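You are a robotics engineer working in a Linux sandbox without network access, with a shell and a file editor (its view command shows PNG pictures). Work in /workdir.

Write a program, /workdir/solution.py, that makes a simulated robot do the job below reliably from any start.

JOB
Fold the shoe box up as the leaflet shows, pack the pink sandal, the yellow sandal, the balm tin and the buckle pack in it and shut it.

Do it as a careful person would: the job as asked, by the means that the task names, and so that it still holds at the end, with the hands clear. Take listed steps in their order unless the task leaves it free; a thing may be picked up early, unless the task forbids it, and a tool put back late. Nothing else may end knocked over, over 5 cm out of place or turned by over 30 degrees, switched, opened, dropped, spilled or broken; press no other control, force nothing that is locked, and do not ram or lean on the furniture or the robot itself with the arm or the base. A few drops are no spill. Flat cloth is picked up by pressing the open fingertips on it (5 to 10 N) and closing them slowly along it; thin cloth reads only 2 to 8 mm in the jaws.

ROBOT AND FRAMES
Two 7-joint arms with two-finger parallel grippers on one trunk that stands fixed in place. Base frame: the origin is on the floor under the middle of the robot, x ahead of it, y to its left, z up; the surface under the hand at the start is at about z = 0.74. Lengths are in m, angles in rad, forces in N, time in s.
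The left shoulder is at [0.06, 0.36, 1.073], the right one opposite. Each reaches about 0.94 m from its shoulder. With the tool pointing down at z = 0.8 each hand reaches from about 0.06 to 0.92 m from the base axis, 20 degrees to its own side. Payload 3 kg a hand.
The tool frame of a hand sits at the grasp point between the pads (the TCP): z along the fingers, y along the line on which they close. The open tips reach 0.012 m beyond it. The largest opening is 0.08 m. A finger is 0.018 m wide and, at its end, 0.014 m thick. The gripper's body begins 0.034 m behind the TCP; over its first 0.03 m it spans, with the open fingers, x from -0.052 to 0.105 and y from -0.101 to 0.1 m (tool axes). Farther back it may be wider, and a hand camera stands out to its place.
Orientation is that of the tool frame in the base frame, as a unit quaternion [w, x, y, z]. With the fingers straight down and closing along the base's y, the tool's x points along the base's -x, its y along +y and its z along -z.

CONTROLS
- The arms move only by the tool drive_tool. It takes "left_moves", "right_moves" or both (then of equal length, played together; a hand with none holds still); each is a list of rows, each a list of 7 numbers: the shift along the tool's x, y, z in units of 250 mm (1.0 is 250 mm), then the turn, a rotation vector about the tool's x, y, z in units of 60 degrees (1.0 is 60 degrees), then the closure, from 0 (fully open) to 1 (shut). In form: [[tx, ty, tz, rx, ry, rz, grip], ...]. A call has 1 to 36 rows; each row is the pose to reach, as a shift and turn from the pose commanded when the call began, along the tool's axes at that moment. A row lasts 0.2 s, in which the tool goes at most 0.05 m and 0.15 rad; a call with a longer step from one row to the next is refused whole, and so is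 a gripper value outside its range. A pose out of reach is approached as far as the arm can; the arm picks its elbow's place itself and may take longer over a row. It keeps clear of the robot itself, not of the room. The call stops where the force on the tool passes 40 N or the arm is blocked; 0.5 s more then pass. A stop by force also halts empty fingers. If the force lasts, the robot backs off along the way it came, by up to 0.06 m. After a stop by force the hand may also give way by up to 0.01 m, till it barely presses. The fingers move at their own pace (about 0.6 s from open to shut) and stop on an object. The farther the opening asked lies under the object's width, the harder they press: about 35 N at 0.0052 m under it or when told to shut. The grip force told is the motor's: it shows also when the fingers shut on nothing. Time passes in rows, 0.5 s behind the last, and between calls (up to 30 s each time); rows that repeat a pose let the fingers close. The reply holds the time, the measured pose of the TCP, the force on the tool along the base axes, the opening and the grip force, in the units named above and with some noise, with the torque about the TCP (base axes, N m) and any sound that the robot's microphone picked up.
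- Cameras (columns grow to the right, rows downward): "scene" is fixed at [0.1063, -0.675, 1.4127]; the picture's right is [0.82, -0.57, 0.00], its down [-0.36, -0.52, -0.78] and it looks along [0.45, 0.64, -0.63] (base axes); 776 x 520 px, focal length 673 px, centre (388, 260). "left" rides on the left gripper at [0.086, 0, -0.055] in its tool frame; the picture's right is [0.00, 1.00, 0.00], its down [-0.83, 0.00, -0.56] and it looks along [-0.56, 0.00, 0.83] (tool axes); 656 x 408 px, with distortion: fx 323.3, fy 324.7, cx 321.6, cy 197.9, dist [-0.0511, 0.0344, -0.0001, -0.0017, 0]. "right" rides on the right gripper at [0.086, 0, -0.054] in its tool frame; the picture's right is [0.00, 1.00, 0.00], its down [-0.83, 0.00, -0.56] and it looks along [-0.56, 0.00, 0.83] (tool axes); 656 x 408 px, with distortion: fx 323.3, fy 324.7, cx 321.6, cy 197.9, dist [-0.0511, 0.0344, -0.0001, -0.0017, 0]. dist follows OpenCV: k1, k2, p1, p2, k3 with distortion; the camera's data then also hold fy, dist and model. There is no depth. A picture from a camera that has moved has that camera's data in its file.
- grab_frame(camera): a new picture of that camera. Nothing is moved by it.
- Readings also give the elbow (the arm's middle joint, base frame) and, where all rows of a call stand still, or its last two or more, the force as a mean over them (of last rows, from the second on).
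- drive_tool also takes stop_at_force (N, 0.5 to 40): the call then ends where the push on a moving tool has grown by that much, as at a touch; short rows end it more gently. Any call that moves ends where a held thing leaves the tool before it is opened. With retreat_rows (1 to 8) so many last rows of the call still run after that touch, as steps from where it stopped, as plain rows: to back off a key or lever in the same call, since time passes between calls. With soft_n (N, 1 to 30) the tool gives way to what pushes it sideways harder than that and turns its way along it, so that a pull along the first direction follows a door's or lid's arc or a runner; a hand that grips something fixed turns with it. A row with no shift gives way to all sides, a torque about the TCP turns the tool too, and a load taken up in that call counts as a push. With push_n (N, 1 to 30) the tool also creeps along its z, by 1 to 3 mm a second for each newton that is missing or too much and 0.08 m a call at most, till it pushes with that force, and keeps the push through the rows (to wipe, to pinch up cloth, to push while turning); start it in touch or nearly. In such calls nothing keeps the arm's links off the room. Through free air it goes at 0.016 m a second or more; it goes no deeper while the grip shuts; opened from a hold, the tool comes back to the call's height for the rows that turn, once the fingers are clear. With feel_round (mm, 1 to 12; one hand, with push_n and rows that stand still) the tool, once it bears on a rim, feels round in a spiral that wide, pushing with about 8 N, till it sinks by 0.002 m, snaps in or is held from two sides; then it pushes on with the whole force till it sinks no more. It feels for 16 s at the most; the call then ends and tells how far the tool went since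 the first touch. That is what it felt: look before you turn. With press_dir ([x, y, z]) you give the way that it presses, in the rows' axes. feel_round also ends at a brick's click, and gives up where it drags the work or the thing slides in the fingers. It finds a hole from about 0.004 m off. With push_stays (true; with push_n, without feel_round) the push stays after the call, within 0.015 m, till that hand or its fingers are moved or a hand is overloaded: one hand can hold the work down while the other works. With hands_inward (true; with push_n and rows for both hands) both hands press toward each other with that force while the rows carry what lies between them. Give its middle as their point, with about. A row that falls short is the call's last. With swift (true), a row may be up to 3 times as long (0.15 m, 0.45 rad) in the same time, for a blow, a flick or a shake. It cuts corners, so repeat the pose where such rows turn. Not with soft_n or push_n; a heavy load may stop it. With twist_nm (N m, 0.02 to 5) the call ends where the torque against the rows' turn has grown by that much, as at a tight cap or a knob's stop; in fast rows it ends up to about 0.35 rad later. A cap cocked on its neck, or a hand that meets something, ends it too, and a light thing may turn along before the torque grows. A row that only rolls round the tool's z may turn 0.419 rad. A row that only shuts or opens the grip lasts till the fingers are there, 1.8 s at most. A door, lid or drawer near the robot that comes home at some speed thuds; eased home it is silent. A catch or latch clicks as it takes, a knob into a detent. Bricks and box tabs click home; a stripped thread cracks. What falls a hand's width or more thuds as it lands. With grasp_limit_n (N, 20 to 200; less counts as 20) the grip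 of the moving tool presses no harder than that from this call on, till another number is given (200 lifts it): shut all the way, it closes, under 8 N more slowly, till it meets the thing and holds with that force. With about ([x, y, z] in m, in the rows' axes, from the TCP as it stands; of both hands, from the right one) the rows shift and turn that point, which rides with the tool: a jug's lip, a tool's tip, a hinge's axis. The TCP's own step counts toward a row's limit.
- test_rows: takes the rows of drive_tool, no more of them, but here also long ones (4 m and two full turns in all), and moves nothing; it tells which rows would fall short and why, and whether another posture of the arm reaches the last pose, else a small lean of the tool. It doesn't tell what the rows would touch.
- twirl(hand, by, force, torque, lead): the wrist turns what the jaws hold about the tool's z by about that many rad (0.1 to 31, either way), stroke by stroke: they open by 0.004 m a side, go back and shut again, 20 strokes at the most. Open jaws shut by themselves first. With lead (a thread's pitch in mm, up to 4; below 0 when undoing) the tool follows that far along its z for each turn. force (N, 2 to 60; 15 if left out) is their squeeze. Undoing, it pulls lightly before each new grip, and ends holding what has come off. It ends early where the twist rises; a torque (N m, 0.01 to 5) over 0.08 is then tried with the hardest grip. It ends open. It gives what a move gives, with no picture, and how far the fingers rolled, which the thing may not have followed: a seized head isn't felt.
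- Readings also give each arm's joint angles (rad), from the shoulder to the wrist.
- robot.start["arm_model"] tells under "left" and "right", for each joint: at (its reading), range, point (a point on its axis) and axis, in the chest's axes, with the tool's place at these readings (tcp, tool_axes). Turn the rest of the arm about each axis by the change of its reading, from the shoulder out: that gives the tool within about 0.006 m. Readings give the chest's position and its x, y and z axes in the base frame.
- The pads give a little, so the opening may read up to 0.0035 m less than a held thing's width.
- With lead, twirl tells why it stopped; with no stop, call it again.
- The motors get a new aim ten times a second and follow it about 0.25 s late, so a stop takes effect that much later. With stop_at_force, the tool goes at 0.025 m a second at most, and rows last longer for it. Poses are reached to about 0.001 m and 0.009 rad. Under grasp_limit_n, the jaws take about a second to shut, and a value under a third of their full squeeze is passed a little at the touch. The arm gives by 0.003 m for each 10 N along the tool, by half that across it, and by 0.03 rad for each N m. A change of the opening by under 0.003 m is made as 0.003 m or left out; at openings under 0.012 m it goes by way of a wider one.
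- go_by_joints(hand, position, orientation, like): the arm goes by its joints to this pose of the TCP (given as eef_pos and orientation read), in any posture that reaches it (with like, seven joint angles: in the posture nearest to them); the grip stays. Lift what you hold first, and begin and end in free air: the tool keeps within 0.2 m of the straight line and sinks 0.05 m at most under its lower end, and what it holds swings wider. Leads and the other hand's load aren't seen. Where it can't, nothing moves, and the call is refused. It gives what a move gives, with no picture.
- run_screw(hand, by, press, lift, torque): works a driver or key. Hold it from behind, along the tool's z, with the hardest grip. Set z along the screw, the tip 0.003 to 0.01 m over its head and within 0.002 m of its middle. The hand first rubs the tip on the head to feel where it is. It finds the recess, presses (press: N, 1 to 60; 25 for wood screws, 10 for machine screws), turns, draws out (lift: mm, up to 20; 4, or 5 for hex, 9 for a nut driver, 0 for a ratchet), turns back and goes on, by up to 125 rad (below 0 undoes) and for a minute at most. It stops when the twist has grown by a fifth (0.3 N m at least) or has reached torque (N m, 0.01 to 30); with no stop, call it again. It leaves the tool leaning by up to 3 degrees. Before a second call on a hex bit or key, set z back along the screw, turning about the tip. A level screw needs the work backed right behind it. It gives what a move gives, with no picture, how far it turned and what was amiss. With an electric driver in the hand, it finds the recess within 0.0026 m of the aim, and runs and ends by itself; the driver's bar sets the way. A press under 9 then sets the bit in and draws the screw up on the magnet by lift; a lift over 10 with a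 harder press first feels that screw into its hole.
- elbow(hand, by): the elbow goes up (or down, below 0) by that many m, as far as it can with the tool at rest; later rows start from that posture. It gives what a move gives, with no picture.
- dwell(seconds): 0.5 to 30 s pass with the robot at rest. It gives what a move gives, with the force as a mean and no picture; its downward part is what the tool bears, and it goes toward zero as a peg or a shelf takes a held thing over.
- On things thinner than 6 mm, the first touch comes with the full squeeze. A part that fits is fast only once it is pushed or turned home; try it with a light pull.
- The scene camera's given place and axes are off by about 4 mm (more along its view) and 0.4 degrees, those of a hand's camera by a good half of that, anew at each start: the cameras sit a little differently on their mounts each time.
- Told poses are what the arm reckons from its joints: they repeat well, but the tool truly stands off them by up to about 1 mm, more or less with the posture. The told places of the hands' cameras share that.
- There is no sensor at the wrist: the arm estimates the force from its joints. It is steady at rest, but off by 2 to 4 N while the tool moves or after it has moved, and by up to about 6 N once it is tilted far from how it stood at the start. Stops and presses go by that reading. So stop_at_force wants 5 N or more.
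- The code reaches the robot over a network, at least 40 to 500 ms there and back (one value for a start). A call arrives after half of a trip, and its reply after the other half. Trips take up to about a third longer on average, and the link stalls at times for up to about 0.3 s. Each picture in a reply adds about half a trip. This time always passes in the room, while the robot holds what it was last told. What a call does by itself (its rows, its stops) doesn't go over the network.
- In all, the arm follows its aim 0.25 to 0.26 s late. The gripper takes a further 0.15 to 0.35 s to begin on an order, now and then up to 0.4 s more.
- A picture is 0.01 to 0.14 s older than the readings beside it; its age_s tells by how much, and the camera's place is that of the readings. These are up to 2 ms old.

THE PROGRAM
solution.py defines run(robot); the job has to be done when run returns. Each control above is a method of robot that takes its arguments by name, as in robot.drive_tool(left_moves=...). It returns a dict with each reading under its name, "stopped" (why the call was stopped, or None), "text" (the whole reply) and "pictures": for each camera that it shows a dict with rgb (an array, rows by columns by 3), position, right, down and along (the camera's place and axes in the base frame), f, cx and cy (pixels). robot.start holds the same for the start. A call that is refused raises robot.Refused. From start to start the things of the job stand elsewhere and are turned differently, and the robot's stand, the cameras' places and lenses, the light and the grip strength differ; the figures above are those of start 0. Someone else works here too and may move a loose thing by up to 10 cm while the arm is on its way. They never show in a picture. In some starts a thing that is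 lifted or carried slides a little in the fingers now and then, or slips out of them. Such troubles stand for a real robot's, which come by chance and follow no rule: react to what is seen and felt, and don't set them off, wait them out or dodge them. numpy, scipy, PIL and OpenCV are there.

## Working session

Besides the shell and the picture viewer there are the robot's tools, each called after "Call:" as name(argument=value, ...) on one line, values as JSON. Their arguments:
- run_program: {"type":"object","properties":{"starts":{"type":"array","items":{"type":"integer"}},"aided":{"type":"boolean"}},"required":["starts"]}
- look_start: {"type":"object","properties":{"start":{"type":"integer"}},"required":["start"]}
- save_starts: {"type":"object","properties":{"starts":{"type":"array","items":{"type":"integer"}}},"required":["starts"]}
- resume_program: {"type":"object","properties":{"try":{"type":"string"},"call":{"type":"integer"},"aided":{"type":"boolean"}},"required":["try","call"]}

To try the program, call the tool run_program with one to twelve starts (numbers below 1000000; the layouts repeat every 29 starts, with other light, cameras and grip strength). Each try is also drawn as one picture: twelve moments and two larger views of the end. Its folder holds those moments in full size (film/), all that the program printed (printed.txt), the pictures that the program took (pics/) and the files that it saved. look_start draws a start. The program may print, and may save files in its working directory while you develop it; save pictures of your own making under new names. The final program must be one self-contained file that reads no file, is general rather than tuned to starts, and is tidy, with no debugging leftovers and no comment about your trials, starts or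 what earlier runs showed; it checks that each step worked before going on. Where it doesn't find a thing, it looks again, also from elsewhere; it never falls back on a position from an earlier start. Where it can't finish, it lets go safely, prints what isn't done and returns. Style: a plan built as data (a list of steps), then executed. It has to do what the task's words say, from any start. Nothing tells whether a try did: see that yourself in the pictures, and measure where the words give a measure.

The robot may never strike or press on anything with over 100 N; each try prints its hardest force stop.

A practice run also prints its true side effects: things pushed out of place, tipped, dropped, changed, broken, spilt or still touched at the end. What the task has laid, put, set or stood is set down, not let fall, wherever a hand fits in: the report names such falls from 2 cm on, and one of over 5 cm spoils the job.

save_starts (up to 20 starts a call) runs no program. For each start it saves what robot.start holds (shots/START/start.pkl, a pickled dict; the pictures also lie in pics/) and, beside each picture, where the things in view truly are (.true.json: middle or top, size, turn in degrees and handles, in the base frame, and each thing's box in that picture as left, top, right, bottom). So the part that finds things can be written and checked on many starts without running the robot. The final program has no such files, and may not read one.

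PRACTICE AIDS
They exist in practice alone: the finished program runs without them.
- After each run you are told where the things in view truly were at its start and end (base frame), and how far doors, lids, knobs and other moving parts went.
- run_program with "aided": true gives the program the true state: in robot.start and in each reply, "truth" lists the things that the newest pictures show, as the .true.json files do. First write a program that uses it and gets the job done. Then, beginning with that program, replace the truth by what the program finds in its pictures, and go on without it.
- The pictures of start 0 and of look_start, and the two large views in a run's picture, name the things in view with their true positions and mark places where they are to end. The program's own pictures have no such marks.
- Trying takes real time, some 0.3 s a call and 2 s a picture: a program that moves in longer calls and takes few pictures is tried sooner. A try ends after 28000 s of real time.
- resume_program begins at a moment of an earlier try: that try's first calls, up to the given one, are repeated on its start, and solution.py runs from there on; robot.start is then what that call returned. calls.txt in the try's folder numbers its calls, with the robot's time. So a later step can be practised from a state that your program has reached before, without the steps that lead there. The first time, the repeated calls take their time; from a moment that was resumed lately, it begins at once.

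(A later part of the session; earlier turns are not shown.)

```bash
cd /workdir && rm -rf tmp/src_105 && cp -r src tmp/src_105 && cat src/h_lid.py src/j_plan.py
```

```text
# ---------------------------------------------------------------------------------------------------- the lid

LID = 153.0
WALL = 49.2
RAISED = {'back wall': 44, 'lid': 10}
SHUT = {'back wall': 89, 'lid': 92, 'flap': 87}
SPRUNG = {'back wall': 52, 'lid': 50, 'flap': 48}


def lid_point(wall, lid, distance=LID, outside=0):
    """A point of the lid, by its distance from the lid's crease, with the back wall and the lid at these angles."""
    slope = wall + lid
    return vec(0, -81.5 - WALL * cos(wall) - distance * cos(slope) - outside * sin(slope),
               HALF_CARD + WALL * sin(wall) + distance * sin(slope) - outside * cos(slope))


def raise_lid(job):
    """Lifts the lid by its flap, then pushes it on from behind, which creases the back wall and the lid."""
    take_hold(job, BY_FRONT_WALL)

    def on_flap(wall, lid, gap, distance=32):
        lean = np.interp(wall + lid, [0, 36, 66], [-6, -4, 18])
        return Pose(lid_point(wall, lid) + distance * vec(0, sin(lean), cos(lean)), rx(-lean) @ DOWN, gap)

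    def behind(slope):
        lid = np.interp(slope, [10, 105, 120], [0, 15, 30])
        lean = np.interp(slope, [20, 60], [42, 32])
        if slope < 90 - lean:
            at = lid_point(slope - lid, lid, LID + HALF_CARD, HALF_CARD) - 15 * vec(0, -sin(lean), cos(lean))
        else:
            at = lid_point(slope - lid, lid, LID - 15, HALF_CARD)
        return Pose.with_point(vec(-HALF_FINGER, 0, TIP), at, rx(lean) @ ACROSS['right'], 70)

    job.expect(RAISED, {'back wall': 0, 'lid': 0})
    if job.angle('back wall') < 15:
        job.travel(right=on_flap(0, 0, 70, 80))
        job.go('right', [on_flap(0, 0, gap) for gap in (70, 0, 0)])
        check(job.arms.measured('right').gap > 1, 'the flap is not in the jaws')
        job.go('right', [on_flap(wall, wall / 10, 0) for wall in range(4, 61, 4)])
        job.arms.wait(3)
        job.go('right', [on_flap(wall, 1, 0) for wall in (50, 40, 30)] + [on_flap(30, 1, 50)] * 2 + [on_flap(30, 1, 50, 90)])
        job.box.angles['back wall'] = 25
    job.travel(right=behind(20).shifted(y=-50, z=90))
    job.go('right', [behind(20).shifted(y=-20)] + [behind(slope) for slope in range(20, 116, 5)])
    job.arms.wait(8)
    job.go('right', [behind(slope) for slope in range(105, 34, -10)] + [behind(35).shifted(y=-50, z=30)])
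    job.box.angles |= RAISED
    job.let_go(BY_FRONT_WALL)
    job.look_from_lookout('left')
    check(job.angle('back wall') > 25, 'the back wall stays flat')


def reseat_front(job):
    """Holding the box by its double wall lifts the inner wall a little; the palm presses it down again."""
    over = BY_FRONT_WALL.pose
    job.travel(left=over.at_height(100))
    job.go('left', [over.at_height(z) for z in (40, 28, 24, 22, 21)], step=20)
    press_home(job.arms, 24)
    job.arms.lift(['left'], 110)


LID_GAP = 60.0
TUCKED = 12.0   # with less than this angle yet to go, the flap's edge is well behind the front wall
SEATED = 0.7    # with less than this, the lid lies flush with the walls


def behind_lid(slope):
    """The right hand's front finger pushing the outside of the lid, which stands at this slope."""
    wall = np.interp(slope, [50, 110], [42, 85])
    distance = np.interp(slope, [55, 90, 105], [149, 124, 109])
    return Pose.with_point(vec(0, LID_GAP / 2 + FINGER, TIP), lid_point(wall, slope - wall, distance, HALF_CARD), rx(50) @ DOWN, LID_GAP)


def astride_lid(rest, sink=0):
    """The right hand's rear finger behind the back wall, its front finger on the lid, which has this angle yet to go."""
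    lean = rest + np.degrees(np.arcsin((8.7 * cos(rest) - 2 * sin(rest) + HALF_CARD - sink) / LID_GAP))
    return Pose.with_point(vec(0, -LID_GAP / 2, TIP), vec(0, -83.5, 42), rx(lean) @ DOWN, LID_GAP)


def felt_rest(job):
    """The angle that the lid has yet to go, as the finger on it tells."""
    hand = job.arms.measured('right')
    _, v, z = seen_from(job.box.pose, hand.place + hand.turn @ vec(0, hand.gap / 2, TIP)) - lid_point(90, 0, 0)
    return np.degrees(np.arctan2(z - HALF_CARD, v))


def in_front(v, z, lean):
    """The left hand, leaning back from the box, with the edge of its fingertips at (v, z)."""
    return Pose.with_point(vec(-HALF_FINGER, 0, TIP), vec(0, v, z), rx(-lean) @ ACROSS['left'], LID_GAP)


def on_flap(rest, bend):
    """The left fingertips on the middle of the flap, bent by so much, of a lid that has this angle yet to go."""
    slant, distance = bend - rest, min(29, 1.4 * rest)
    return in_front(-81.5 + LID * cos(rest) + distance * cos(slant) + HALF_CARD * sin(slant),
                    WALL + HALF_CARD + LID * sin(rest) - distance * sin(slant) + HALF_CARD * cos(slant), min(35, 6 + rest))


def shut_lid(job):
    """The right hand folds the lid over while the left backs the box, then tucks the flap in behind the front wall."""
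    for hand in HANDS:
        job.arms.raise_elbow(hand)
    job.travel(**{hand: job.lookout(hand) for hand in HANDS})
    job.look(['left'])
    slope = job.angle('back wall') + job.angle('lid')
    check(slope > 30, 'the lid lies flat')
    job.expect(SHUT, SPRUNG, RAISED | {'flap': 48})
    if slope < 85:
        push = [behind_lid(slope) for slope in np.linspace(min(50, slope - 5), 105, 12)]
    else:
        push = [astride_lid(45).shifted(y=-y) for y in range(100, 30, -10)]
    job.travel(left=in_front(100, 80, 25), right=push[0].shifted(y=-60, z=30))
    job.go('left', [in_front(95, 35, 25), in_front(84, 35, 25)])
    job.go('right', [push[0].shifted(y=-15)] + push)
    PEEK(job, 'left', 'pushed')
    job.go('right', [astride_lid(45).shifted(y=-y) for y in (28, 0)], step=8)
    PEEK(job, 'left', 'astride')
    job.go('left', [in_front(140, 35, 25), in_front(140, 140, 35)])
    job.go('right', [astride_lid(rest) for rest in (40, 36, 32, 28)])
    for bends in ((0, 30, 60), (75, 90), (100, 110)):
        PEEK(job, 'left', f'rest {felt_rest(job):.1f}')
        job.go('left', [on_flap(felt_rest(job), bend) for bend in bends], step=8)
    for aim in range(23, 2, -5):
        PEEK(job, 'left', f'rest {felt_rest(job):.1f}')
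        rests = np.maximum(felt_rest(job) - vec(2, 4.5), TUCKED - 2)
        job.go_both([on_flap(rest, 122 - rest / 2) for rest in rests], [astride_lid(aim + 2.5), astride_lid(aim)], step=6)
        if felt_rest(job) < TUCKED:
            break
    PEEK(job, 'left', f'rest {felt_rest(job):.1f}')
    job.go('left', [in_front(80, 68, 18), in_front(140, 100, 18)], step=10)
    PEEK(job, 'left', f'rest {felt_rest(job):.1f}')
    job.go('right', [astride_lid(rest) for rest in np.linspace(aim, 0, 5)[1:]] + [astride_lid(0, sink=3)] * 2)
    for _ in range(5):
        job.arms.wait(3)
        PEEK(job, 'left', f'rest {felt_rest(job):.1f}')
        if felt_rest(job) < SEATED:
            break
        job.go('right', [astride_lid(7)] * 2 + [astride_lid(0, sink=6)] * 2)
    seated = felt_rest(job) < SEATED
    job.go('right', [astride_lid(0).shifted(y=-5, z=5), astride_lid(0).shifted(y=-40, z=20), astride_lid(0).shifted(y=-90, z=60)])
    job.box.angles |= SPRUNG
    job.travel(**{hand: job.lookout(hand) for hand in HANDS})
    job.look(HANDS)
    check(seated, 'the lid rests on something')
    check(job.angle('back wall') + job.angle('lid') > 173, 'the lid has sprung open')


# ---------------------------------------------------------------------------------------------------- the plan

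PLAN = [
    ('find the blank and the things', survey),
    ('gather the things out of the way', clear_the_way),
    ('square the blank up', square_up),
    ('prise up the near side', prise, 'near side'),
    ('prise up the far side', prise, 'far side'),
    ('stand the far side up', crease_side, 'far side'),
    ('stand the near side up', crease_side, 'near side'),
    ('fold the far front ear in', fold_ear, 'far front ear'),
    ('fold the near front ear in', fold_ear, 'near front ear'),
    ('fold the near back ear in', fold_ear, 'near back ear'),
    ('fold the far back ear in', fold_ear, 'far back ear'),
    ('stand the front wall up', raise_front),
    ('roll the inner wall in till its tabs click', close_front),
    ('make room for the right arm', shift_for_wings),
    ('prise up the near wing', prise, 'near wing'),
    ('fold the near wing', crease_wing, 'near wing'),
    ('prise up the far wing', prise, 'far wing'),
    ('fold the far wing', crease_wing, 'far wing'),
    ('prise up the flap', prise, 'flap'),
    ('fold the flap', crease_flap),
    ('raise the back wall and the lid', raise_lid),
    ('press the front wall down', reseat_front),
    ('pack the pink sandal', pack, 'pink sandal', 48, -5),
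    ('pack the yellow sandal', pack, 'yellow sandal', -48, -5),
    ('make room between the sandals', part_sandals),
    ('pack the balm tin', pack, 'balm tin', 0, -25),
    ('pack the buckle pack', pack, 'buckle pack', 0, 31),
    ('shut the lid', shut_lid),
]
TRIES = 6


def carry_out(job, title, action, *arguments):
    """Runs a step, again after each trouble; tells whether it worked in the end."""
    for _ in range(TRIES):
        try:
            action(job, *arguments)
            return True
        except (Trouble, ValueError, cv2.error) as trouble:
            print(f'{title}: {trouble}')
        try:
            job.withdraw()
        except Trouble as trouble:
            print(f'taking the hands away: {trouble}')
    return False


def run(robot):
    job = Job(robot)
    for number, step in enumerate(PLAN):
        if not carry_out(job, *step):
            print('Not done: ' + '; '.join(title for title, *_ in PLAN[number:]))
            return
    print('The box is folded, packed and shut.')
```

```bash
cd /workdir && cat src/a_head.py src/e_arms.py src/f_job.py
```

```text
"""Folds the shoe box from its flat blank, packs four things in it and shuts it.

Lengths are in mm and angles in degrees.  The room frame is the robot's base frame with its origin raised to the
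table top.  The box frame has its origin under the middle of the box's floor, u pointing away from the robot and
v toward the front wall, which lies to the robot's left.
"""
from contextlib import suppress
from dataclasses import dataclass, replace

import cv2
import numpy as np
from scipy.optimize import least_squares
from scipy.spatial.transform import Rotation

TABLE_HEIGHT = 740.0
HANDS = ('left', 'right')


class Trouble(Exception):
    """A step did not work."""


def vec(*values):
    return np.array(values, float)


def sin(degrees):
    return np.sin(np.radians(degrees))


def cos(degrees):
    return np.cos(np.radians(degrees))


def wrap(degrees, period=360):
    return (degrees + period / 2) % period - period / 2


def turn_about(axis, degrees):
    return cv2.Rodrigues(np.asarray(axis, float) * np.radians(degrees))[0]


X, Y, Z = np.eye(3)


def rx(degrees):
    return turn_about(X, degrees)


def ry(degrees):
    return turn_about(Y, degrees)


def rz(degrees):
    return turn_about(Z, degrees)


def placed(pose, points):
    """Takes points (2D or 3D) from the frame that stands at pose = (x, y, yaw) into the room."""
    points = np.asarray(points, float)
    size = points.shape[-1]
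    return points @ rz(pose[2])[:size, :size].T + vec(pose[0], pose[1], 0)[:size]


def seen_from(pose, points):
    """The inverse of placed."""
    points = np.asarray(points, float)
    size = points.shape[-1]
    return (points - vec(pose[0], pose[1], 0)[:size]) @ rz(pose[2])[:size, :size]


def rectangle(x0, x1, y0, y1):
    return vec((x0, y0), (x1, y0), (x1, y1), (x0, y1))


def descend(cost, start, steps, halvings):
    """Pattern search; returns the best values and their cost."""
    best, steps = np.array(start, float), np.array(steps, float)
    lowest = cost(best)
    for _ in range(halvings):
        improved = True
        while improved:
            improved = False
            for step in np.vstack([np.diag(steps), -np.diag(steps)]):
                value = cost(best + step)
                if value < lowest:
                    best, lowest, improved = best + step, value, True
        steps /= 2
    return best, lowest


# ---------------------------------------------------------------------------------------------------- the arms

DOWN = np.diag([-1.0, 1.0, -1.0])                           # fingers down, closing along v, camera toward the robot
ACROSS = {'left': rz(-90) @ DOWN, 'right': rz(90) @ DOWN}   # fingers down, closing along u, camera on its own side
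WIDE = 80.0             # the jaws' largest opening
TIP = 12.0              # from the grasp point to the finger's end
FINGER = 14.0           # a finger's thickness
HALF_FINGER = 9.0       # half a finger's width
HAND_OUTLINE = vec((32, 100), (-32, 100), (32, -100), (-32, -100), (52, 0), (-105, 22), (-105, -22), (32, 50), (32, -50))
FULL_GRIP = 200         # N
WRIST = 210.0           # from the grasp point back to the wrist
WRIST_OFFSET = 88.0     # from the wrist to the forearm's end
FOLDED_ARM = 216.0      # the least distance from the shoulder to the forearm's end
SHOULDER_HEIGHT = 333.0
ORIGIN = vec(0, 0, 0)
ELBOW_OUT = [-1.87, 0.55, 2.01, 2.25, -0.53, 1.2, 0.41]     # joint angles of either arm
ELBOW_UP = [0.0, -0.21, 0.0, 2.28, 0.0, 1.07, 0.0]


@dataclass(frozen=True)
class Pose:
    """A hand's grasp point, its turn and its opening."""
    place: np.ndarray
    turn: np.ndarray
    gap: float = WIDE

    @classmethod
    def with_point(cls, point, at, turn, gap):
        """The pose that puts a point of the hand (tool axes) at a place."""
        return cls(at - turn @ point, turn, gap)

    def shifted(self, x=0, y=0, z=0):
        return replace(self, place=self.place + (x, y, z))

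    def at_height(self, z):
        return self.shifted(z=z - self.place[2])

    def opened(self, gap):
        return replace(self, gap=gap)

    def within(self, frame):
        """This pose, given in the frame (x, y, yaw), as a pose in the room."""
        return Pose(placed(frame, self.place), rz(frame[2]) @ self.turn, self.gap)

    def turn_to(self, other):
        return Rotation.from_matrix(self.turn.T @ other.turn).as_rotvec(degrees=True)

    def toward(self, other, share):
        return Pose(self.place + share * (other.place - self.place), self.turn @ turn_about(self.turn_to(other), share),
                    self.gap + share * (other.gap - self.gap))


def uncramped(hand, pose):
    """The pose, leaned outward about the grasp point if the wrist would come closer to the shoulder than it can."""
    wrist = pose.place - WRIST * pose.turn[:, 2] - vec(*SHOULDER[hand], SHOULDER_HEIGHT)
    distance = np.hypot(*wrist[:2])
    lacking = WRIST_OFFSET + np.sqrt(max(FOLDED_ARM ** 2 - wrist[2] ** 2, 0)) - distance
    return replace(pose, turn=turn_about(np.cross(Z, wrist) / distance, np.degrees(max(lacking, 0) / WRIST)) @ pose.turn)


def closure(gap):
    return float(np.clip(1 - gap / WIDE, 0, 1))


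class Arms:
    """Drives the hands along lists of poses and keeps the last readings."""

    def __init__(self, robot):
        self.robot, self.reply, self.heard = robot, robot.start, ''
        self.aim = {hand: self.measured(hand) for hand in HANDS}

    def measured(self, hand):
        w, x, y, z = self.reply[f'{hand}_orientation']
        return Pose(np.array(self.reply[f'{hand}_eef_pos']) * 1000 - TABLE_HEIGHT * Z,
                    Rotation.from_quat([x, y, z, w]).as_matrix(), self.reply[f'{hand}_finger_gap'] * 1000)

    def force(self, hand):
        return np.array(self.reply[f'{hand}_force'])

    def call(self, control, **arguments):
        try:
            self.reply = getattr(self.robot, control)(**arguments)
        except self.robot.Refused as refusal:
            raise Trouble(f'the robot refused a move: {refusal}') from refusal
        self.heard += ''.join(line for line in self.reply['text'].splitlines() if line.startswith('heard'))

    def wait(self, seconds):
        self.call('dwell', seconds=seconds)

    def rows_of(self, paths, step):
        """Cuts the paths, which are played together, into steps that fit in a row."""
        rows, last = [], {hand: self.aim[hand] for hand in paths}
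        for k in range(max(map(len, paths.values()))):
            goal = {hand: path[min(k, len(path) - 1)] for hand, path in paths.items()}
            count = 1 + int(max(max(np.linalg.norm(goal[hand].place - last[hand].place) / step,
                                    np.linalg.norm(last[hand].turn_to(goal[hand])) / 7.5) for hand in paths) - 1e-6)
            rows += [{hand: last[hand].toward(goal[hand], (i + 1) / count) for hand in paths} for i in range(count)]
            last = goal
        return rows

    def attempt(self, paths, step=40, **options):
        """Drives along the paths; returns why the arms fell short of their end, or None."""
        rows = self.rows_of(paths, step)
        rows = self.rows_of({hand: [uncramped(hand, row[hand]) for row in rows] for hand in paths}, step)
        for first in range(0, len(rows), 36):
            batch = rows[first:first + 36]
            moves = {f'{hand}_moves': [[*map(float, self.aim[hand].turn.T @ (row[hand].place - self.aim[hand].place) / 250),
                                        *map(float, self.aim[hand].turn_to(row[hand]) / 60), closure(row[hand].gap)]
                                       for row in batch] for hand in paths}
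            self.call('drive_tool', **moves, **options)
            failure = self.reply['stopped'] or ('a pose is out of reach' if 'out of reach' in self.reply['text'] else None)
            for hand in paths:
                self.aim[hand] = batch[-1][hand]
                if failure:
                    self.aim[hand] = self.measured(hand).opened(self.aim[hand].gap)
                elif 'push_n' in options:
                    self.aim[hand] = replace(self.aim[hand], place=self.measured(hand).place)
            if failure:
                return failure
        return None

    def drive(self, paths, step=40, **options):
        failure = self.attempt(paths, step, **options)
        if failure:
            raise Trouble(failure)

    def jaws(self, hand, gap, **options):
        """Opens or shuts a hand where it stands; returns the opening reached."""
        self.call('drive_tool', **{f'{hand}_moves': [[0.0] * 6 + [closure(gap)]]}, **options)
        self.aim[hand] = self.aim[hand].opened(gap)
        return self.measured(hand).gap

    def settle(self, hands):
        """In free air a hand stands where it is told to, which shows how far a press has shifted its aim."""
        for hand in hands:
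            aim, measured = self.aim[hand], self.measured(hand)
            if np.linalg.norm(aim.place - measured.place) > 1.2:
                self.aim[hand] = replace(self.aim[hand], place=measured.place)
            if np.linalg.norm(aim.turn_to(measured)) > 0.7:
                self.aim[hand] = replace(self.aim[hand], turn=measured.turn)

    def lift(self, hands, height):
        low = [hand for hand in hands if self.aim[hand].place[2] < height - 5]
        if low:
            self.attempt({hand: [self.aim[hand].at_height(height)] for hand in low})
            self.settle(low)

    def travel(self, goals, height=110):
        """Takes hands to their goals through free air, at no less than this height."""
        self.lift(goals, height)
        paths = {}
        for hand, goal in goals.items():
            over = goal.at_height(max(goal.place[2], height))
            halfway = self.aim[hand].toward(over, 0.5)
            if np.linalg.norm(self.aim[hand].turn_to(over)) > 120:
                halfway = replace(halfway, turn=rz((wrist_yaw(hand, self.aim[hand]) + wrist_yaw(hand, over)) / 2) @ DOWN)
            paths[hand] = [halfway, over, goal]
        self.drive(paths)
        self.settle(goals)

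    def elbow_aside(self, hand):
        """How far the elbow stands outward of the upright plane through the shoulder and the wrist."""
        pose, shoulder = self.measured(hand), vec(*SHOULDER[hand], 0)
        outward = np.cross(Z, pose.place - WRIST * pose.turn[:, 2] - shoulder) * np.sign(shoulder[1])
        return (np.array(self.reply[f'{hand}_elbow']) * 1000 - shoulder) @ outward / np.linalg.norm(outward)

    def raise_elbow(self, hand):
        """An upright elbow, on an upper arm that is not wound round, lets the hand work close to its own shoulder."""
        if abs(self.elbow_aside(hand)) > 130 or abs(self.reply[f'{hand}_joint angles'][2]) > 1.7:
            self.take_posture(hand, ELBOW_UP)

    def spread_elbow(self, hand):
        """An elbow turned outward leaves room for the other arm."""
        if not 90 < self.elbow_aside(hand) < 270 or self.reply[f'{hand}_joint angles'][1] < 0:
            self.take_posture(hand, ELBOW_OUT)

    def take_posture(self, hand, joints):
        """Takes the hand up and to its own side, with the arm in the posture nearest to these joint angles."""
        home = Pose(vec(540, SHOULDER[hand][1], 340), DOWN)
        for shift in (0, 20, -20):
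            with suppress(Trouble):
                self.travel({hand: home.shifted(x=shift)}, 300)
            with suppress(Trouble):
                self.call('go_by_joints', hand=hand, position=((home.place + TABLE_HEIGHT * Z) / 1000).tolist(),
                          orientation=[0.0, 0.0, 1.0, 0.0], like=joints)
                self.aim[hand] = self.measured(hand).opened(self.aim[hand].gap)
                return
        raise Trouble(f'the {hand} arm finds no way to its posture')


WRIST_MIDDLE = {'left': -60, 'right': 60}


def wrist_yaw(hand, pose):
    """The hand's turn about the vertical from DOWN, counted the way that its wrist can turn."""
    yaw = np.degrees(np.arctan2(-pose.turn[0, 1], pose.turn[1, 1]))
    return WRIST_MIDDLE[hand] + wrap(yaw - WRIST_MIDDLE[hand])


def within_reach(hand, pose):
    """The pose, drawn toward the shoulder if the arm would have to stretch for it."""
    offset = pose.place[:2] - SHOULDER[hand]
    return pose.shifted(*offset * min(0, (REACH - 60) / np.linalg.norm(offset) - 1))


def hand_rim(hand, pose):
    """Points on the rim of an upright hand's body and camera, as seen from above."""
    return placed((*pose.place[:2], wrist_yaw(hand, pose)), HAND_OUTLINE)


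# ---------------------------------------------------------------------------------------------------- the job's state

LOOKOUT = {'left': Pose(vec(0, 160, 150), ACROSS['left']), 'right': Pose(vec(0, -280, 150), ACROSS['right'])}
SURVEY_ROUNDS = [[(410, 260, 390, 25), (500, 300, 340, 0)], [(450, 150, 420, 15), (560, 380, 380, 10)],
                 [(380, 380, 340, 20), (660, 240, 350, 0)]]


def check(condition, complaint):
    if not condition:
        raise Trouble(complaint)


@dataclass(frozen=True)
class Hold:
    """How one hand keeps the blank in place while the other folds: by pressing on it or by gripping its front wall."""
    hand: str
    pose: Pose
    grips: bool = False
    crowded: bool = False   # the folding arm, too, has to turn its elbow out of the way


ON_FLOOR = Hold('right', Pose(vec(0, -48, 18), rx(16) @ ACROSS['right'], 70))
BETWEEN_SIDES = Hold('right', Pose(vec(0, -62, 18), rx(20) @ DOWN, 0))
ON_LID = Hold('right', Pose(vec(0, -195, 18), rx(8) @ ACROSS['right'], 70))
ON_LID_ROOT = Hold('left', Pose(vec(0, -149, 18.4), rx(-20) @ ACROSS['left'], 70))
ON_INNER_WALL = Hold('left', Pose(vec(0, 167, 18), rx(-14) @ ACROSS['left'], 70))
BY_FRONT_WALL = Hold('left', Pose(vec(0, 78, 30), DOWN, 40), grips=True)


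class Job:
    """The robot and all that it knows of the scene."""

    def __init__(self, robot):
        self.robot, self.arms = robot, Arms(robot)
        self.cameras = {hand: Camera(np.zeros(6)) for hand in HANDS}
        self.box = self.table = self.work_pose = None
        self.things = {}        # the pose of each thing that lies on the table
        self.attempts = dict.fromkeys(SHAPES, 0)    # how often packing each thing has been begun
        self.locked = set()     # the creases that the tabs hold fast
        self.carried = None     # the thing in the jaws, the hand that holds it, and the pose in which it took it
        self.holding = None     # the hold last taken on the blank
        self.surveys = 0
        self.outcomes = [{}]    # what the creases worked on since the last look may have come to

    def view(self, hand):
        return View(self.cameras[hand], self.robot.grab_frame(camera=hand)['pictures'][hand])

    def angle(self, name):
        return self.box.angles[name]

    def safe_height(self):
        """The height at which the fingers pass over the whole box."""
        return max(110, self.box.top() + 40) if self.box else 300

    def carrying_way(self, goal):
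        """A level way round the leaflet to over the goal; the thing clears the walls even if it tips in the jaws."""
        name, hand, _ = self.carried
        start, end = (pose.at_height(58 + 0.6 * SHAPES[name].size[0]).opened(0) for pose in (self.arms.aim[hand], goal))
        turn = wrist_yaw(hand, end) - wrist_yaw(hand, start)
        near, far = sorted((start.place, end.place), key=lambda place: place[0])
        aside = (far - near) * (-0.5, 0.5, 0)
        ways = [[replace(start.toward(end, share).shifted(*detour * sin(180 * share) * aside), turn=rz(share * turn) @ start.turn)
                 for share in np.linspace(0, 1, 9)] for detour in (0, 0.4, 0.8, 1.2)]
        return max(ways, key=lambda way: min(25, *(ROOM.read(self.table.room, hand_rim(hand, pose)).min() for pose in way)))

    def attempt(self, hand, path, **options):
        return self.arms.attempt({hand: [pose.within(self.box.pose) for pose in path]}, **options)

    def go(self, hand, path, **options):
        """Drives a hand along poses given in the box frame."""
        self.arms.drive({hand: [pose.within(self.box.pose) for pose in path]}, **options)

    def work(self, hand, path, **options):
        """As go, for strokes against the holding hand; a jolt stops both hands, and both then take up their work again."""
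        if self.arms.force(self.holding.hand)[2] < 10:
            self.press()
        for _ in range(2):
            if not self.attempt(hand, path, **options):
                return
            self.press()
            reached = seen_from(self.box.pose, self.arms.aim[hand].place)
            path = path[np.argmin([np.linalg.norm(pose.place - reached) for pose in path]):]
        self.go(hand, path, **options)

    def go_both(self, left, right, **options):
        self.arms.drive({hand: [pose.within(self.box.pose) for pose in path] for hand, path in zip(HANDS, (left, right))}, **options)

    def travel(self, **goals):
        height = self.safe_height()
        self.arms.travel({hand: goal.within(self.box.pose) for hand, goal in goals.items()}, height)

    def lookout(self, hand):
        pose = LOOKOUT[hand].at_height(max(LOOKOUT[hand].place[2], self.safe_height()))
        return replace(pose, place=seen_from(self.box.pose, within_reach(hand, pose.within(self.box.pose)).place))

    def survey_views(self):
        """Pictures of the whole table from high up, from other places at each call."""
        views = []
        for x, y, z, lean in SURVEY_ROUNDS[self.surveys % len(SURVEY_ROUNDS)]:
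            self.arms.travel({hand: Pose(vec(x, side * y, z), ry(lean) @ DOWN) for hand, side in zip(HANDS, (1, -1))}, 340)
            views += [self.view(hand) for hand in HANDS]
        self.surveys += 1
        return views

    def find_things(self, views, names):
        """Notes where the views show the named things; returns the names of those not seen."""
        poses = {name: spot(name, views, ROOM) for name in names}
        self.things |= {name: pose for name, pose in poses.items() if pose is not None}
        return [name for name, pose in poses.items() if pose is None]

    def expect(self, *outcomes):
        """Each outcome gives likely angles of the creases about to be worked on; the next look decides among them."""
        self.outcomes = outcomes

    def look(self, hands):
        """Brings the box's pose and angles up to date."""
        views = [self.view(hand) for hand in hands]
        fits = [track_box(views, Box(self.box.pose, self.box.angles | outcome), list(outcome), self.locked, self.table.leaflet_x)
                for outcome in self.outcomes]
        box, met, mismatch = min(fits, key=lambda fit: fit[2] - 1e-4 * len(fit[1]))
        check(len(met) > 40 and mismatch < 0.2, 'the box is not seen as it should be')
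        self.box, self.outcomes = box, [{}]
        return views

    def look_from_lookout(self, hand):
        self.travel(**{hand: self.lookout(hand)})
        return self.look([hand])

    def hold(self, hold):
        """Sends the other hand to its lookout, looks, and takes hold of the blank."""
        worker, = set(HANDS) - {hold.hand}
        self.arms.spread_elbow(hold.hand)
        (self.arms.spread_elbow if hold.crowded else self.arms.raise_elbow)(worker)
        self.travel(**{worker: self.lookout(worker), hold.hand: hold.pose.at_height(self.safe_height())})
        self.look([worker])
        self.holding = hold
        if hold.grips:
            self.go(hold.hand, [hold.pose.shifted(z=50), hold.pose, hold.pose.opened(0)])
            check(5 < self.arms.measured(hold.hand).gap < 14, 'the front wall is not in the jaws')
        else:
            self.go(hold.hand, [hold.pose.shifted(z=z) for z in (72, 17, 4, 1, 0, -1, -2, -3, -4)])
            self.press()

    def press(self):
        hand = self.holding.hand
        if not self.holding.grips:
            self.arms.drive({hand: [self.arms.aim[hand]] * 6}, push_n=22, push_stays=True)

    def let_go(self, hold):
        if hold.grips:
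            self.go(hold.hand, [hold.pose.opened(30)] * 3)
        self.arms.lift([hold.hand], 110)

    def put_back(self):
        """Returns the carried thing to its place; if it hangs heel down in the jaws, drawing it toe first lays it flat."""
        arms, (name, hand, taken) = self.arms, self.carried
        way, self.carried = self.carrying_way(taken), None
        arms.attempt({hand: way}, step=25)
        arms.attempt({hand: [arms.aim[hand].at_height(taken.place[2] - 1.5)]}, step=4, stop_at_force=7)
        hanging = arms.aim[hand].place[2] - taken.place[2]
        if hanging > 12:
            toward_toe = rz(self.things[name][2]) @ X
            arms.attempt({hand: [arms.aim[hand].shifted(*hanging * (0.8 * toward_toe - Z))]}, step=4, stop_at_force=20)

    def withdraw(self):
        """Puts back what is carried, opens the jaws and takes both hands straight up and aside."""
        arms = self.arms
        if self.carried:
            self.put_back()
        for hand in HANDS:
            gap = arms.measured(hand).gap
            if gap > 2 and arms.aim[hand].gap < gap - 2:
                arms.jaws(hand, min(WIDE, gap + 16), grasp_limit_n=FULL_GRIP)
        for hand in 2 * sorted(HANDS, key=lambda hand: -arms.aim[hand].place[2]):
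            arms.lift([hand], self.safe_height())
        for hand in HANDS:
            arms.raise_elbow(hand)
        if self.box:
            self.travel(**{hand: self.lookout(hand) for hand in HANDS})


# ---------------------------------------------------------------------------------------------------- getting ready

def survey(job):
    """Finds the blank, the things and the free part of the table, and calibrates the hand cameras on the blank."""
    views = job.survey_views()
    job.box = find_blank(views)
    check(job.box, 'the blank is not in sight')
    job.arms.travel({hand: LOOKOUT[hand].at_height(190).within(job.box.pose) for hand in HANDS}, 190)
    close = [job.view(hand) for hand in HANDS]
    job.box, _ = fit_edges(views + close, job.box, cameras=list(job.cameras.values()))
    check(all(len(fit_edges([view], job.box)[1]) > 150 for view in close), 'the blank has moved between the pictures')
    missing = [name for name in job.find_things(views, SHAPES) if name not in job.things]
    check(not missing, f'not found: {", ".join(missing)}')
    footprints = [SHAPES[name].footprint(pose) for name, pose in job.things.items()]
    job.table = Table(views, job.box.polygons() + footprints)
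    job.work_pose = job.table.work_pose(footprints, cramped_y=52)
```

```bash
cd /workdir && ls runs | tail -10; cat tmp/seg.sh; grep -n "out of reach\|joint 1" runs/105_start104/log.txt | cut -c1-200 | head; grep -n "out of reach\|joint 1" runs/105_start63/log.txt | cut -c1-200 | head; cat runs/105_start104/printed.txt | tail -20
```

```text
103_start114
104_start114
105_start104
105_start112
105_start114
105_start21
105_start36
105_start38
105_start58
105_start63
#!/bin/bash
# seg.sh RUN from to : log lines of calls from..to
awk -v a=$2 -v b=$3 '/^[0-9]+ /{n=$1} n>=a && n<=b && !/^#    !/ && !/ pic /' /workdir/runs/$1*/log.txt | cut -c1-${4:-170}
676:   ! right hand out of reach, approached as far as the arm can: row 2 (row 2: joint 1 at its end (1 is at the shoulder); short by 0.002 m and 0.052 rad)
677:#    ! 593 shut_lid:1535 right hand out of reach, approached as far as the arm can: row 2 (row 2: joint 1 at its end (1 is at the shoulder); short by 0.002 m and 0.052 rad)
678:# >> shut the lid: a pose is out of reach
686:   ! right hand out of reach, approached as far as the arm can: row 2 (row 2: joint 1, 6 at its end (1 is at the shoulder); short by 0.004 m and 0.07 rad)
687:#    ! 589 shut_lid:1535 right hand out of reach, approached as far as the arm can: row 2 (row 2: joint 1, 6 at its end (1 is at the shoulder); short by 0.004 m and 0.07 rad)
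688:# >> shut the lid: a pose is out of reach
691:   ! right hand out of reach, approached as far as the arm can: row 4 (row 4: joint 1, 6 at its end (1 is at the shoulder); short by 0.012 m and 0.0 rad)
692:#    ! 591 withdraw:982 right hand out of reach, approached as far as the arm can: row 4 (row 4: joint 1, 6 at its end (1 is at the shoulder); short by 0.012 m and 0.0 rad)
695:   ! right hand out of reach, approached as far as the arm can: row 1 (row 1: joint 1, 6 at its end (1 is at the shoulder); short by 0.022 m and 0.017 rad)
696:#    ! 593 take_posture:779 right hand out of reach, approached as far as the arm can: row 1 (row 1: joint 1, 6 at its end (1 is at the shoulder); short by 0.022 m and 0.017 rad)
698:   ! right hand out of reach, approached as far as the arm can: row 1 (row 1: joint 1, 5, 6 at its end (1 is at the shoulder); short by 0.011 m and 0.017 rad)
699:#    ! 594 take_posture:779 right hand out of reach, approached as far as the arm can: row 1 (row 1: joint 1, 5, 6 at its end (1 is at the shoulder); short by 0.011 m and 0.017 r
END in step 27, 1 troubles, 1554s real
```

```bash
cd /workdir && cat src/z_dev.py | head -80; tmp/seg.sh 105_start104 580 600 330
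```

```text
# ======== dev only
import pickle, time, base64, zlib, sys, traceback
np.set_printoptions(suppress=True, precision=1, linewidth=200)
SHORT = {'far side': 'ls', 'near side': 'rs'}
def tname(n): return 'shoe box ' + n.replace('far', 'left').replace('near', 'right').replace('wing', 'lid wing').replace('flap', 'lid flap')
def short(n): return ''.join(w[0] for w in n.split()) if ' ' in n else n[:3]
class Spy:
    def __init__(s, robot, n): s.r = robot; s.n = n; s.start = robot.start; s.Refused = robot.Refused; s.shots = []; s.T = {}; s.fresh = {}; s.job = None; s.log = open('log.txt', 'w'); s.clock = 0
    def __getattr__(s, name):
        def f(**kw):
            r = getattr(s.r, name)(**kw); s.n += 1
            if name == 'grab_frame':
                T = r.get('truth', []); T = T['things'] if isinstance(T, dict) else T
                for t in T: s.T[t['name']] = t; s.fresh[t['name']] = t
                p = dict(r['pictures'][kw['camera']]); p['rgb'] = cv2.imencode('.webp', p['rgb'], [cv2.IMWRITE_WEBP_QUALITY, 97])[1] if False else p['rgb']
                s.shots.append(dict(n=s.n, cam=kw['camera'], pic=p, truth=T)); s.log.write(f'{s.n} pic {len(s.shots) - 1} {kw["camera"]}\n')
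            else:
                s.clock = r['clock']; fr = s.job.box.pose if s.job.box else ORIGIN; fn = sys._getframe(1)
                while fn.f_code.co_name in ('call', 'attempt', 'drive', 'go', 'travel', 'lift', 'wait', 'look_from_lookout', 'carry', 'work', 'go_both', 'jaws'): fn = fn.f_back
                o = ''.join(f" | {h[0]} {seen_from(fr, np.array(r[h + '_eef_pos']) * 1000 - 740 * Z)} F{np.array(r[h + '_force']) @ rz(fr[2])} g{r[h + '_finger_gap'] * 1000:.1f}" for h in HANDS) + ' | q' + ' '.join(str(np.array(r[h + '_joint angles'])) for h in HANDS)
                s.log.write(f"{s.n} {r['clock']:.0f}s {fn.f_code.co_name}:{fn.f_lineno}{o}\n".replace('  ', ' ').replace('  ', ' ').replace('[ ', '['))
                for ln in r['text'].split('\n'):
                    if not ln.startswith(('left_', 'right_', 'chest', 'clock', 'stops so', 'truth')) and 'joints allow' not in ln and 'as much as was asked' not in ln and ln.strip():
                        s.log.write('   ! ' + ln[:300] + '\n')
                        if 'meet' in ln: s.log.write(f"   ! {r['left_joint angles']} {r['right_joint angles']} {r['left_elbow']} {r['right_elbow']}\n")
                        if ('push' not in ln[:25] or 'stopped' in ln) and 'elbow' not in fn.f_code.co_name: say(f'   ! {s.n} {fn.f_code.co_name}:{fn.f_lineno} {ln[:150]}')
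            return r
        return f
NOTES = []
def say(t): NOTES.append(t); SPY.log.write('# ' + t + '\n'); SPY.log.flush()
_look = Job.look
def look(job, hands):
    outcomes = job.outcomes
    SPY.fresh = {}; before = Box(job.box.pose, job.box.angles); k = len(SPY.shots)
    LOOKS.append(dict(shots=list(range(k, k + len(hands))), pose=before.pose, angles=before.angles, outcomes=outcomes, leaflet=job.table.leaflet_x, cams={h: (c.mount, c.tint) for h, c in job.cameras.items()}))
    r = _look(job, hands); b = job.box; t = SPY.fresh.get('shoe box'); o = ''
    if t: o = f"err {seen_from((*(np.array(t['centre'][:2]) * 1000), t['yaw'] - 180), b.pose[:2])} {wrap(b.pose[2] - t['yaw'] + 180):.1f}" + (f" TILT {t['tilt']}" if t['tilt'] else '')
    ex = [e for o in outcomes for e in o]
    for n, a in b.angles.items():
        tr = SPY.fresh.get(tname(n), {}).get('now')
        if n in ex or (tr is not None and abs(tr - a) > 9) or abs(a - before.angles[n]) > 4: o += f" {short(n)}={a:.0f}" + (f"({tr:.0f})" if tr is not None else '')
    say(f'   {SPY.n} look{k} d{seen_from(before.pose, b.pose[:2])} {b.pose[2] - before.pose[2]:.1f} {o}')
    return r
Job.look = look
LOOKS = []
def peek(job, hand, names, tag=''):
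    SPY.fresh = {}; SPY.grab_frame(camera=hand); t = SPY.fresh.get('shoe box'); m = job.arms.measured(hand)
    o = f"   {SPY.n} peek{len(SPY.shots) - 1} {tag} at {seen_from(job.box.pose, m.place)} F{job.arms.force(hand) @ rz(job.box.pose[2])} g{m.gap:.1f}"
    if t: o += f" box {seen_from(job.box.pose, np.array(t['centre'][:2]) * 1000)} tilt {t['tilt']}"
    if not names: o = o.split(' RF')[0] + ''.join(f" {n[:4]}{seen_from((*(np.array(t['centre'][:2]) * 1000), t['yaw'] - 180), np.array(SPY.fresh[n]['centre'][:2]) * 1000)}" for n in SHAPES if n in SPY.fresh and t and np.hypot(*(np.array(SPY.fresh[n]['centre'][:2]) - t['centre'][:2])) < 0.13)
    say(o + ''.join(f" {short(n)}={SPY.fresh.get(tname(n), {}).get('now')}" for n in names))
def run(robot):
    global SPY, print
    number = 0; SPY = Spy(robot, 0); job = SPY.job = Job(SPY); first = 0; states = {}; t0 = time.time(); print = lambda t: say('>> ' + t)
    if RESUME:
        st = min(pickle.loads(zlib.decompress(base64.b64decode(RESUME))), key=lambda st: abs(st['clock'] - robot.start['clock']) + sum(np.linalg.norm(a[0] - job.arms.measured(h).place) for h, a in st['aim'].items())); SPY.clock = robot.start['clock']; first = st['step']; SPY.n = st['n']
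        job.box = Box(*st['box']); job.table = Table.__new__(Table); job.table.__dict__ = st['table']
        job.cameras = {h: Camera(*c) for h, c in st['cams'].items()}; job.arms.aim |= {h: Pose(*a) for h, a in st['aim'].items()}; job.__dict__.update(st['rest'])
    try:
        for number, step in list(enumerate(PLAN))[first:LAST + 1]:
            if job.table: states[number] = dict(step=number, n=SPY.n, clock=SPY.clock, box=(job.box.pose.copy(), dict(job.box.angles)), table=job.table.__dict__, cams={h: (c.mount, c.tint) for h, c in job.cameras.items()},
                aim={h: (a.place, a.turn, a.gap) for h, a in job.arms.aim.items()}, rest=pickle.loads(pickle.dumps({k: v for k, v in job.__dict__.items() if k not in ('robot', 'arms', 'cameras', 'box', 'table', 'holding')})))
            say(f'{number} @{SPY.n} {SPY.clock:.0f}s {step[0]}')
            if not carry_out(job, *step): say('FAILED'); break
            if number == 0: say(f'   box {job.box.pose} work {job.work_pose} edge {job.table.edge:.0f} margin {job.table.margin(job.work_pose):.0f}')
        else: say('END')
        if AFTER: AFTER(job)
    except Exception: say(traceback.format_exc()[-900:])
    open('notes.txt', 'w').write('\n'.join(NOTES) + '\n')
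    sys.stdout.write(f'{NOTES[-1]} in step {number}, {sum(n.startswith(">>") for n in NOTES)} troubles, {time.time() - t0:.0f}s real\n')
    pickle.dump(dict(states=states, looks=LOOKS), open('states.pkl', 'wb'))
    for s in SPY.shots: s['pic']['rgb'] = cv2.imencode('.jpg', s['pic']['rgb'], [cv2.IMWRITE_JPEG_QUALITY, 97, cv2.IMWRITE_JPEG_SAMPLING_FACTOR, cv2.IMWRITE_JPEG_SAMPLING_FACTOR_444])[1]
    pickle.dump(SPY.shots, open('shots.pkl', 'wb'))
def PEEK(job, hand, tag, names=('back wall', 'lid', 'flap', 'near wing', 'far wing')):
    if PEEKING and hand == 'over': hand = 'left'; job.travel(left=Pose(vec(0, 0, 200), DOWN))
    if PEEKING: peek(job, hand, names, tag + f' RF{job.arms.force("right") @ rz(job.box.pose[2])}')
PEEKING = False; RESUME = None; LAST = 99; AFTER = None
580 1268s lies_at:1755 | l [-26. -0.9 222.9] F[-0.5 2. 0.6] g79.8 | r [-0.3 -279.8 222.5] F[0.4 -1.3 -1.6] g78.4 | q[0.9 -0.1 -0.2 2.5 -0.1 0.7 0.7] [1.3 -0.5 -1. 2.7 -0.6 0.8 -0.7]
# 27 @581 1268s shut the lid
582 1272s shut_lid:1512 | l [0.8 160.5 222.4] F[0.3 1.6 -0.8] g79.8 | r [-0.3 -279.6 222.5] F[0.8 0.1 -0.1] g78.4 | q[1. -0.4 -0.7 2.7 -0.3 0.8 -1. ] [1.3 -0.5 -1. 2.7 -0.6 0.8 -0.7]
#    583 look83 d[-0.2  0.2] 0.1 err [-0.4 -0.4] 0.3
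584 1277s shut_lid:1521 | l [1.5 113.4 86.9] F[-0.7 1.8 0.7] g58.8 | r [-0.6 -335.6 126.4] F[1.3 -1.9 0.7] g60.2 | q[2.2 -0.4 -2. 2.7 0.3 0.1 -1.7] [1.5 -0.8 -1.7 2.8 0.2 0.4 -0.4]
585 1279s shut_lid:1522 | l [-0.6 96.8 42.3] F[0.4 2. -0.2] g58.8 | r [-0.9 -335.6 126.5] F[1.8 -1.9 0.8] g60.2 | q[2.5 -0.6 -2.2 2.7 0.3 0. -1.7] [1.5 -0.8 -1.7 2.8 0.2 0.4 -0.4]
586 1282s shut_lid:1523 | l [-0.7 96.9 42.4] F[0.2 1.8 0.1] g58.8 | r [0.2 -99.5 130. ] F[1.6 -2.1 -1.2] g60.2 | q[2.5 -0.6 -2.2 2.7 0.3 0. -1.7] [2.4 -0.9 -1.8 2.7 0.4 -0.2 -0.2]
587 1285s shut_lid:1525 | l [-0.6 98.3 42.2] F[0.5 4.7 -0.4] g58.8 | r [1.3 -75. 73. ] F[0.3 -4.5 0.7] g59.9 | q[2.5 -0.6 -2.2 2.7 0.3 0. -1.7] [2.5 -1.1 -2. 2.6 0.3 -0.3 -0.2]
588 1287s shut_lid:1527 | l [-1. 154.8 144.7] F[0.2 2.7 -0.4] g58.8 | r [0.6 -74.1 73.8] F[1.6 -2.7 2.1] g60.5 | q[1.6 -0.5 -1.5 2.8 0.3 0.4 -1.8] [2.5 -1.1 -2. 2.6 0.3 -0.3 -0.2]
589 1288s shut_lid:1528 | l [-0.8 155. 144.8] F[0. 3.1 0. ] g58.8 | r [0.4 -66.4 70.3] F[-1.3 -1.3 1.3] g60.5 | q[1.6 -0.5 -1.5 2.8 0.3 0.4 -1.8] [2.8 -0.8 -2.1 2.5 0.6 -0.2 -0.1]
590 1292s shut_lid:1531 | l [-1.3 91.8 117. ] F[-1.2 3.3 3.3] g58.8 | r [0.4 -65.8 69.6] F[0.1 -1.1 0. ] g60.2 | q[2. -0.6 -1.8 2.8 0.3 0.2 -1.7] [2.8 -0.8 -2.1 2.5 0.6 -0.2 -0.1]
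591 1293s shut_lid:1531 | l [-0.7 83.8 103.8] F[-3.8 5.7 3.8] g59.1 | r [0.7 -67.2 69.9] F[-0.1 -3.7 0. ] g60.8 | q[2.1 -0.6 -1.8 2.7 0.3 0.1 -1.7] [2.8 -0.8 -2.1 2.5 0.6 -0.2 -0.1]
592 1294s shut_lid:1531 | l [-0.6 74.3 101.7] F[-1.7 7.6 2.3] g58.8 | r [1. -67.8 69.9] F[-0.1 -4.6 0.1] g61.3 | q[2.2 -0.6 -1.9 2.7 0.3 0.1 -1.7] [2.8 -0.8 -2.1 2.5 0.6 -0.2 -0.1]
593 1295s shut_lid:1535 | l [-0.1 76. 93.2] F[-1.2 6.8 2.3] g58.8 | r [1.4 -67.2 70.3] F[-0.9 -3.8 3.7] g60.5 | q[2.2 -0.5 -1.9 2.7 0.3 0.1 -1.7] [2.9 -0.7 -2.2 2.5 0.2 -0.1 0.2]
   ! right hand out of reach, approached as far as the arm can: row 2 (row 2: joint 1 at its end (1 is at the shoulder); short by 0.002 m and 0.052 rad)
# >> shut the lid: a pose is out of reach
594 1296s withdraw:982 | l [-0.6 74.2 213.8] F[0.3 2.7 -0.6] g58.8 | r [0.9 -65.8 69.8] F[1.3 -1.4 1.1] g60.5 | q[1.5 -0.4 -1.1 2.7 0.3 0.4 -1.5] [2.9 -0.7 -2.2 2.5 0.2 -0.2 0.2]
595 1298s withdraw:982 | l [-0.6 74.3 213.7] F[0.2 2.2 0.7] g58.8 | r [0.4 -65.7 213.3] F[0.2 0.1 -0.9] g60.2 | q[1.5 -0.4 -1.1 2.7 0.3 0.4 -1.5] [2.3 -0.4 -1.6 2.6 0.3 0.2 0.4]
596 1302s withdraw:986 | l [1.3 160.3 214.8] F[0.3 0.6 0. ] g79.0 | r [0.5 -280.7 214.3] F[0.7 0.6 -0.6] g80.1 | q[1. -0.3 -0.7 2.7 -0.3 0.7 -1. ] [1.5 -0.6 -1.1 2.7 -0.7 0.9 -0.6]
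597 1303s take_posture:779 | l [1.3 160.4 214.8] F[0.1 0.4 -0.2] g79.0 | r [-0.2 -281. 300.3] F[1.3 -0.5 -2. ] g80.1 | q[1. -0.3 -0.7 2.7 -0.3 0.7 -1. ] [1.4 -0.8 -0.9 2.6 -0.6 1.2 -0.6]
598 1306s take_posture:779 | l [1. 160.4 215. ] F[-0.8 2.2 0.7] g79.0 | r [123.6 -428.4 340.7] F[0.3 1.2 -1.4] g80.1 | q[1. -0.3 -0.7 2.7 -0.3 0.7 -1. ] [1.1 -0.4 -1. 2.3 -0.4 1.1 0.3]
599 1309s take_posture:781 | l [0.9 160.4 215. ] F[-0.4 2.4 1.2] g79.0 | r [123.6 -428.3 339.5] F[0.2 -0.2 -1. ] g80.1 | q[1. -0.3 -0.7 2.7 -0.3 0.7 -1. ] [0. -0.2 -0. 2.3 -0. 1.1 0. ]
600 1312s shut_lid:1512 | l [-0.2 160. 214.8] F[-0.3 2.6 1.3] g79.0 | r [-0.2 -279.7 215.2] F[1.2 -0.6 -0.7] g80.1 | q[1. -0.3 -0.7 2.7 -0.3 0.7 -1. ] [0.4 -0.3 0. 2.7 0. 0.7 -1.1]
```

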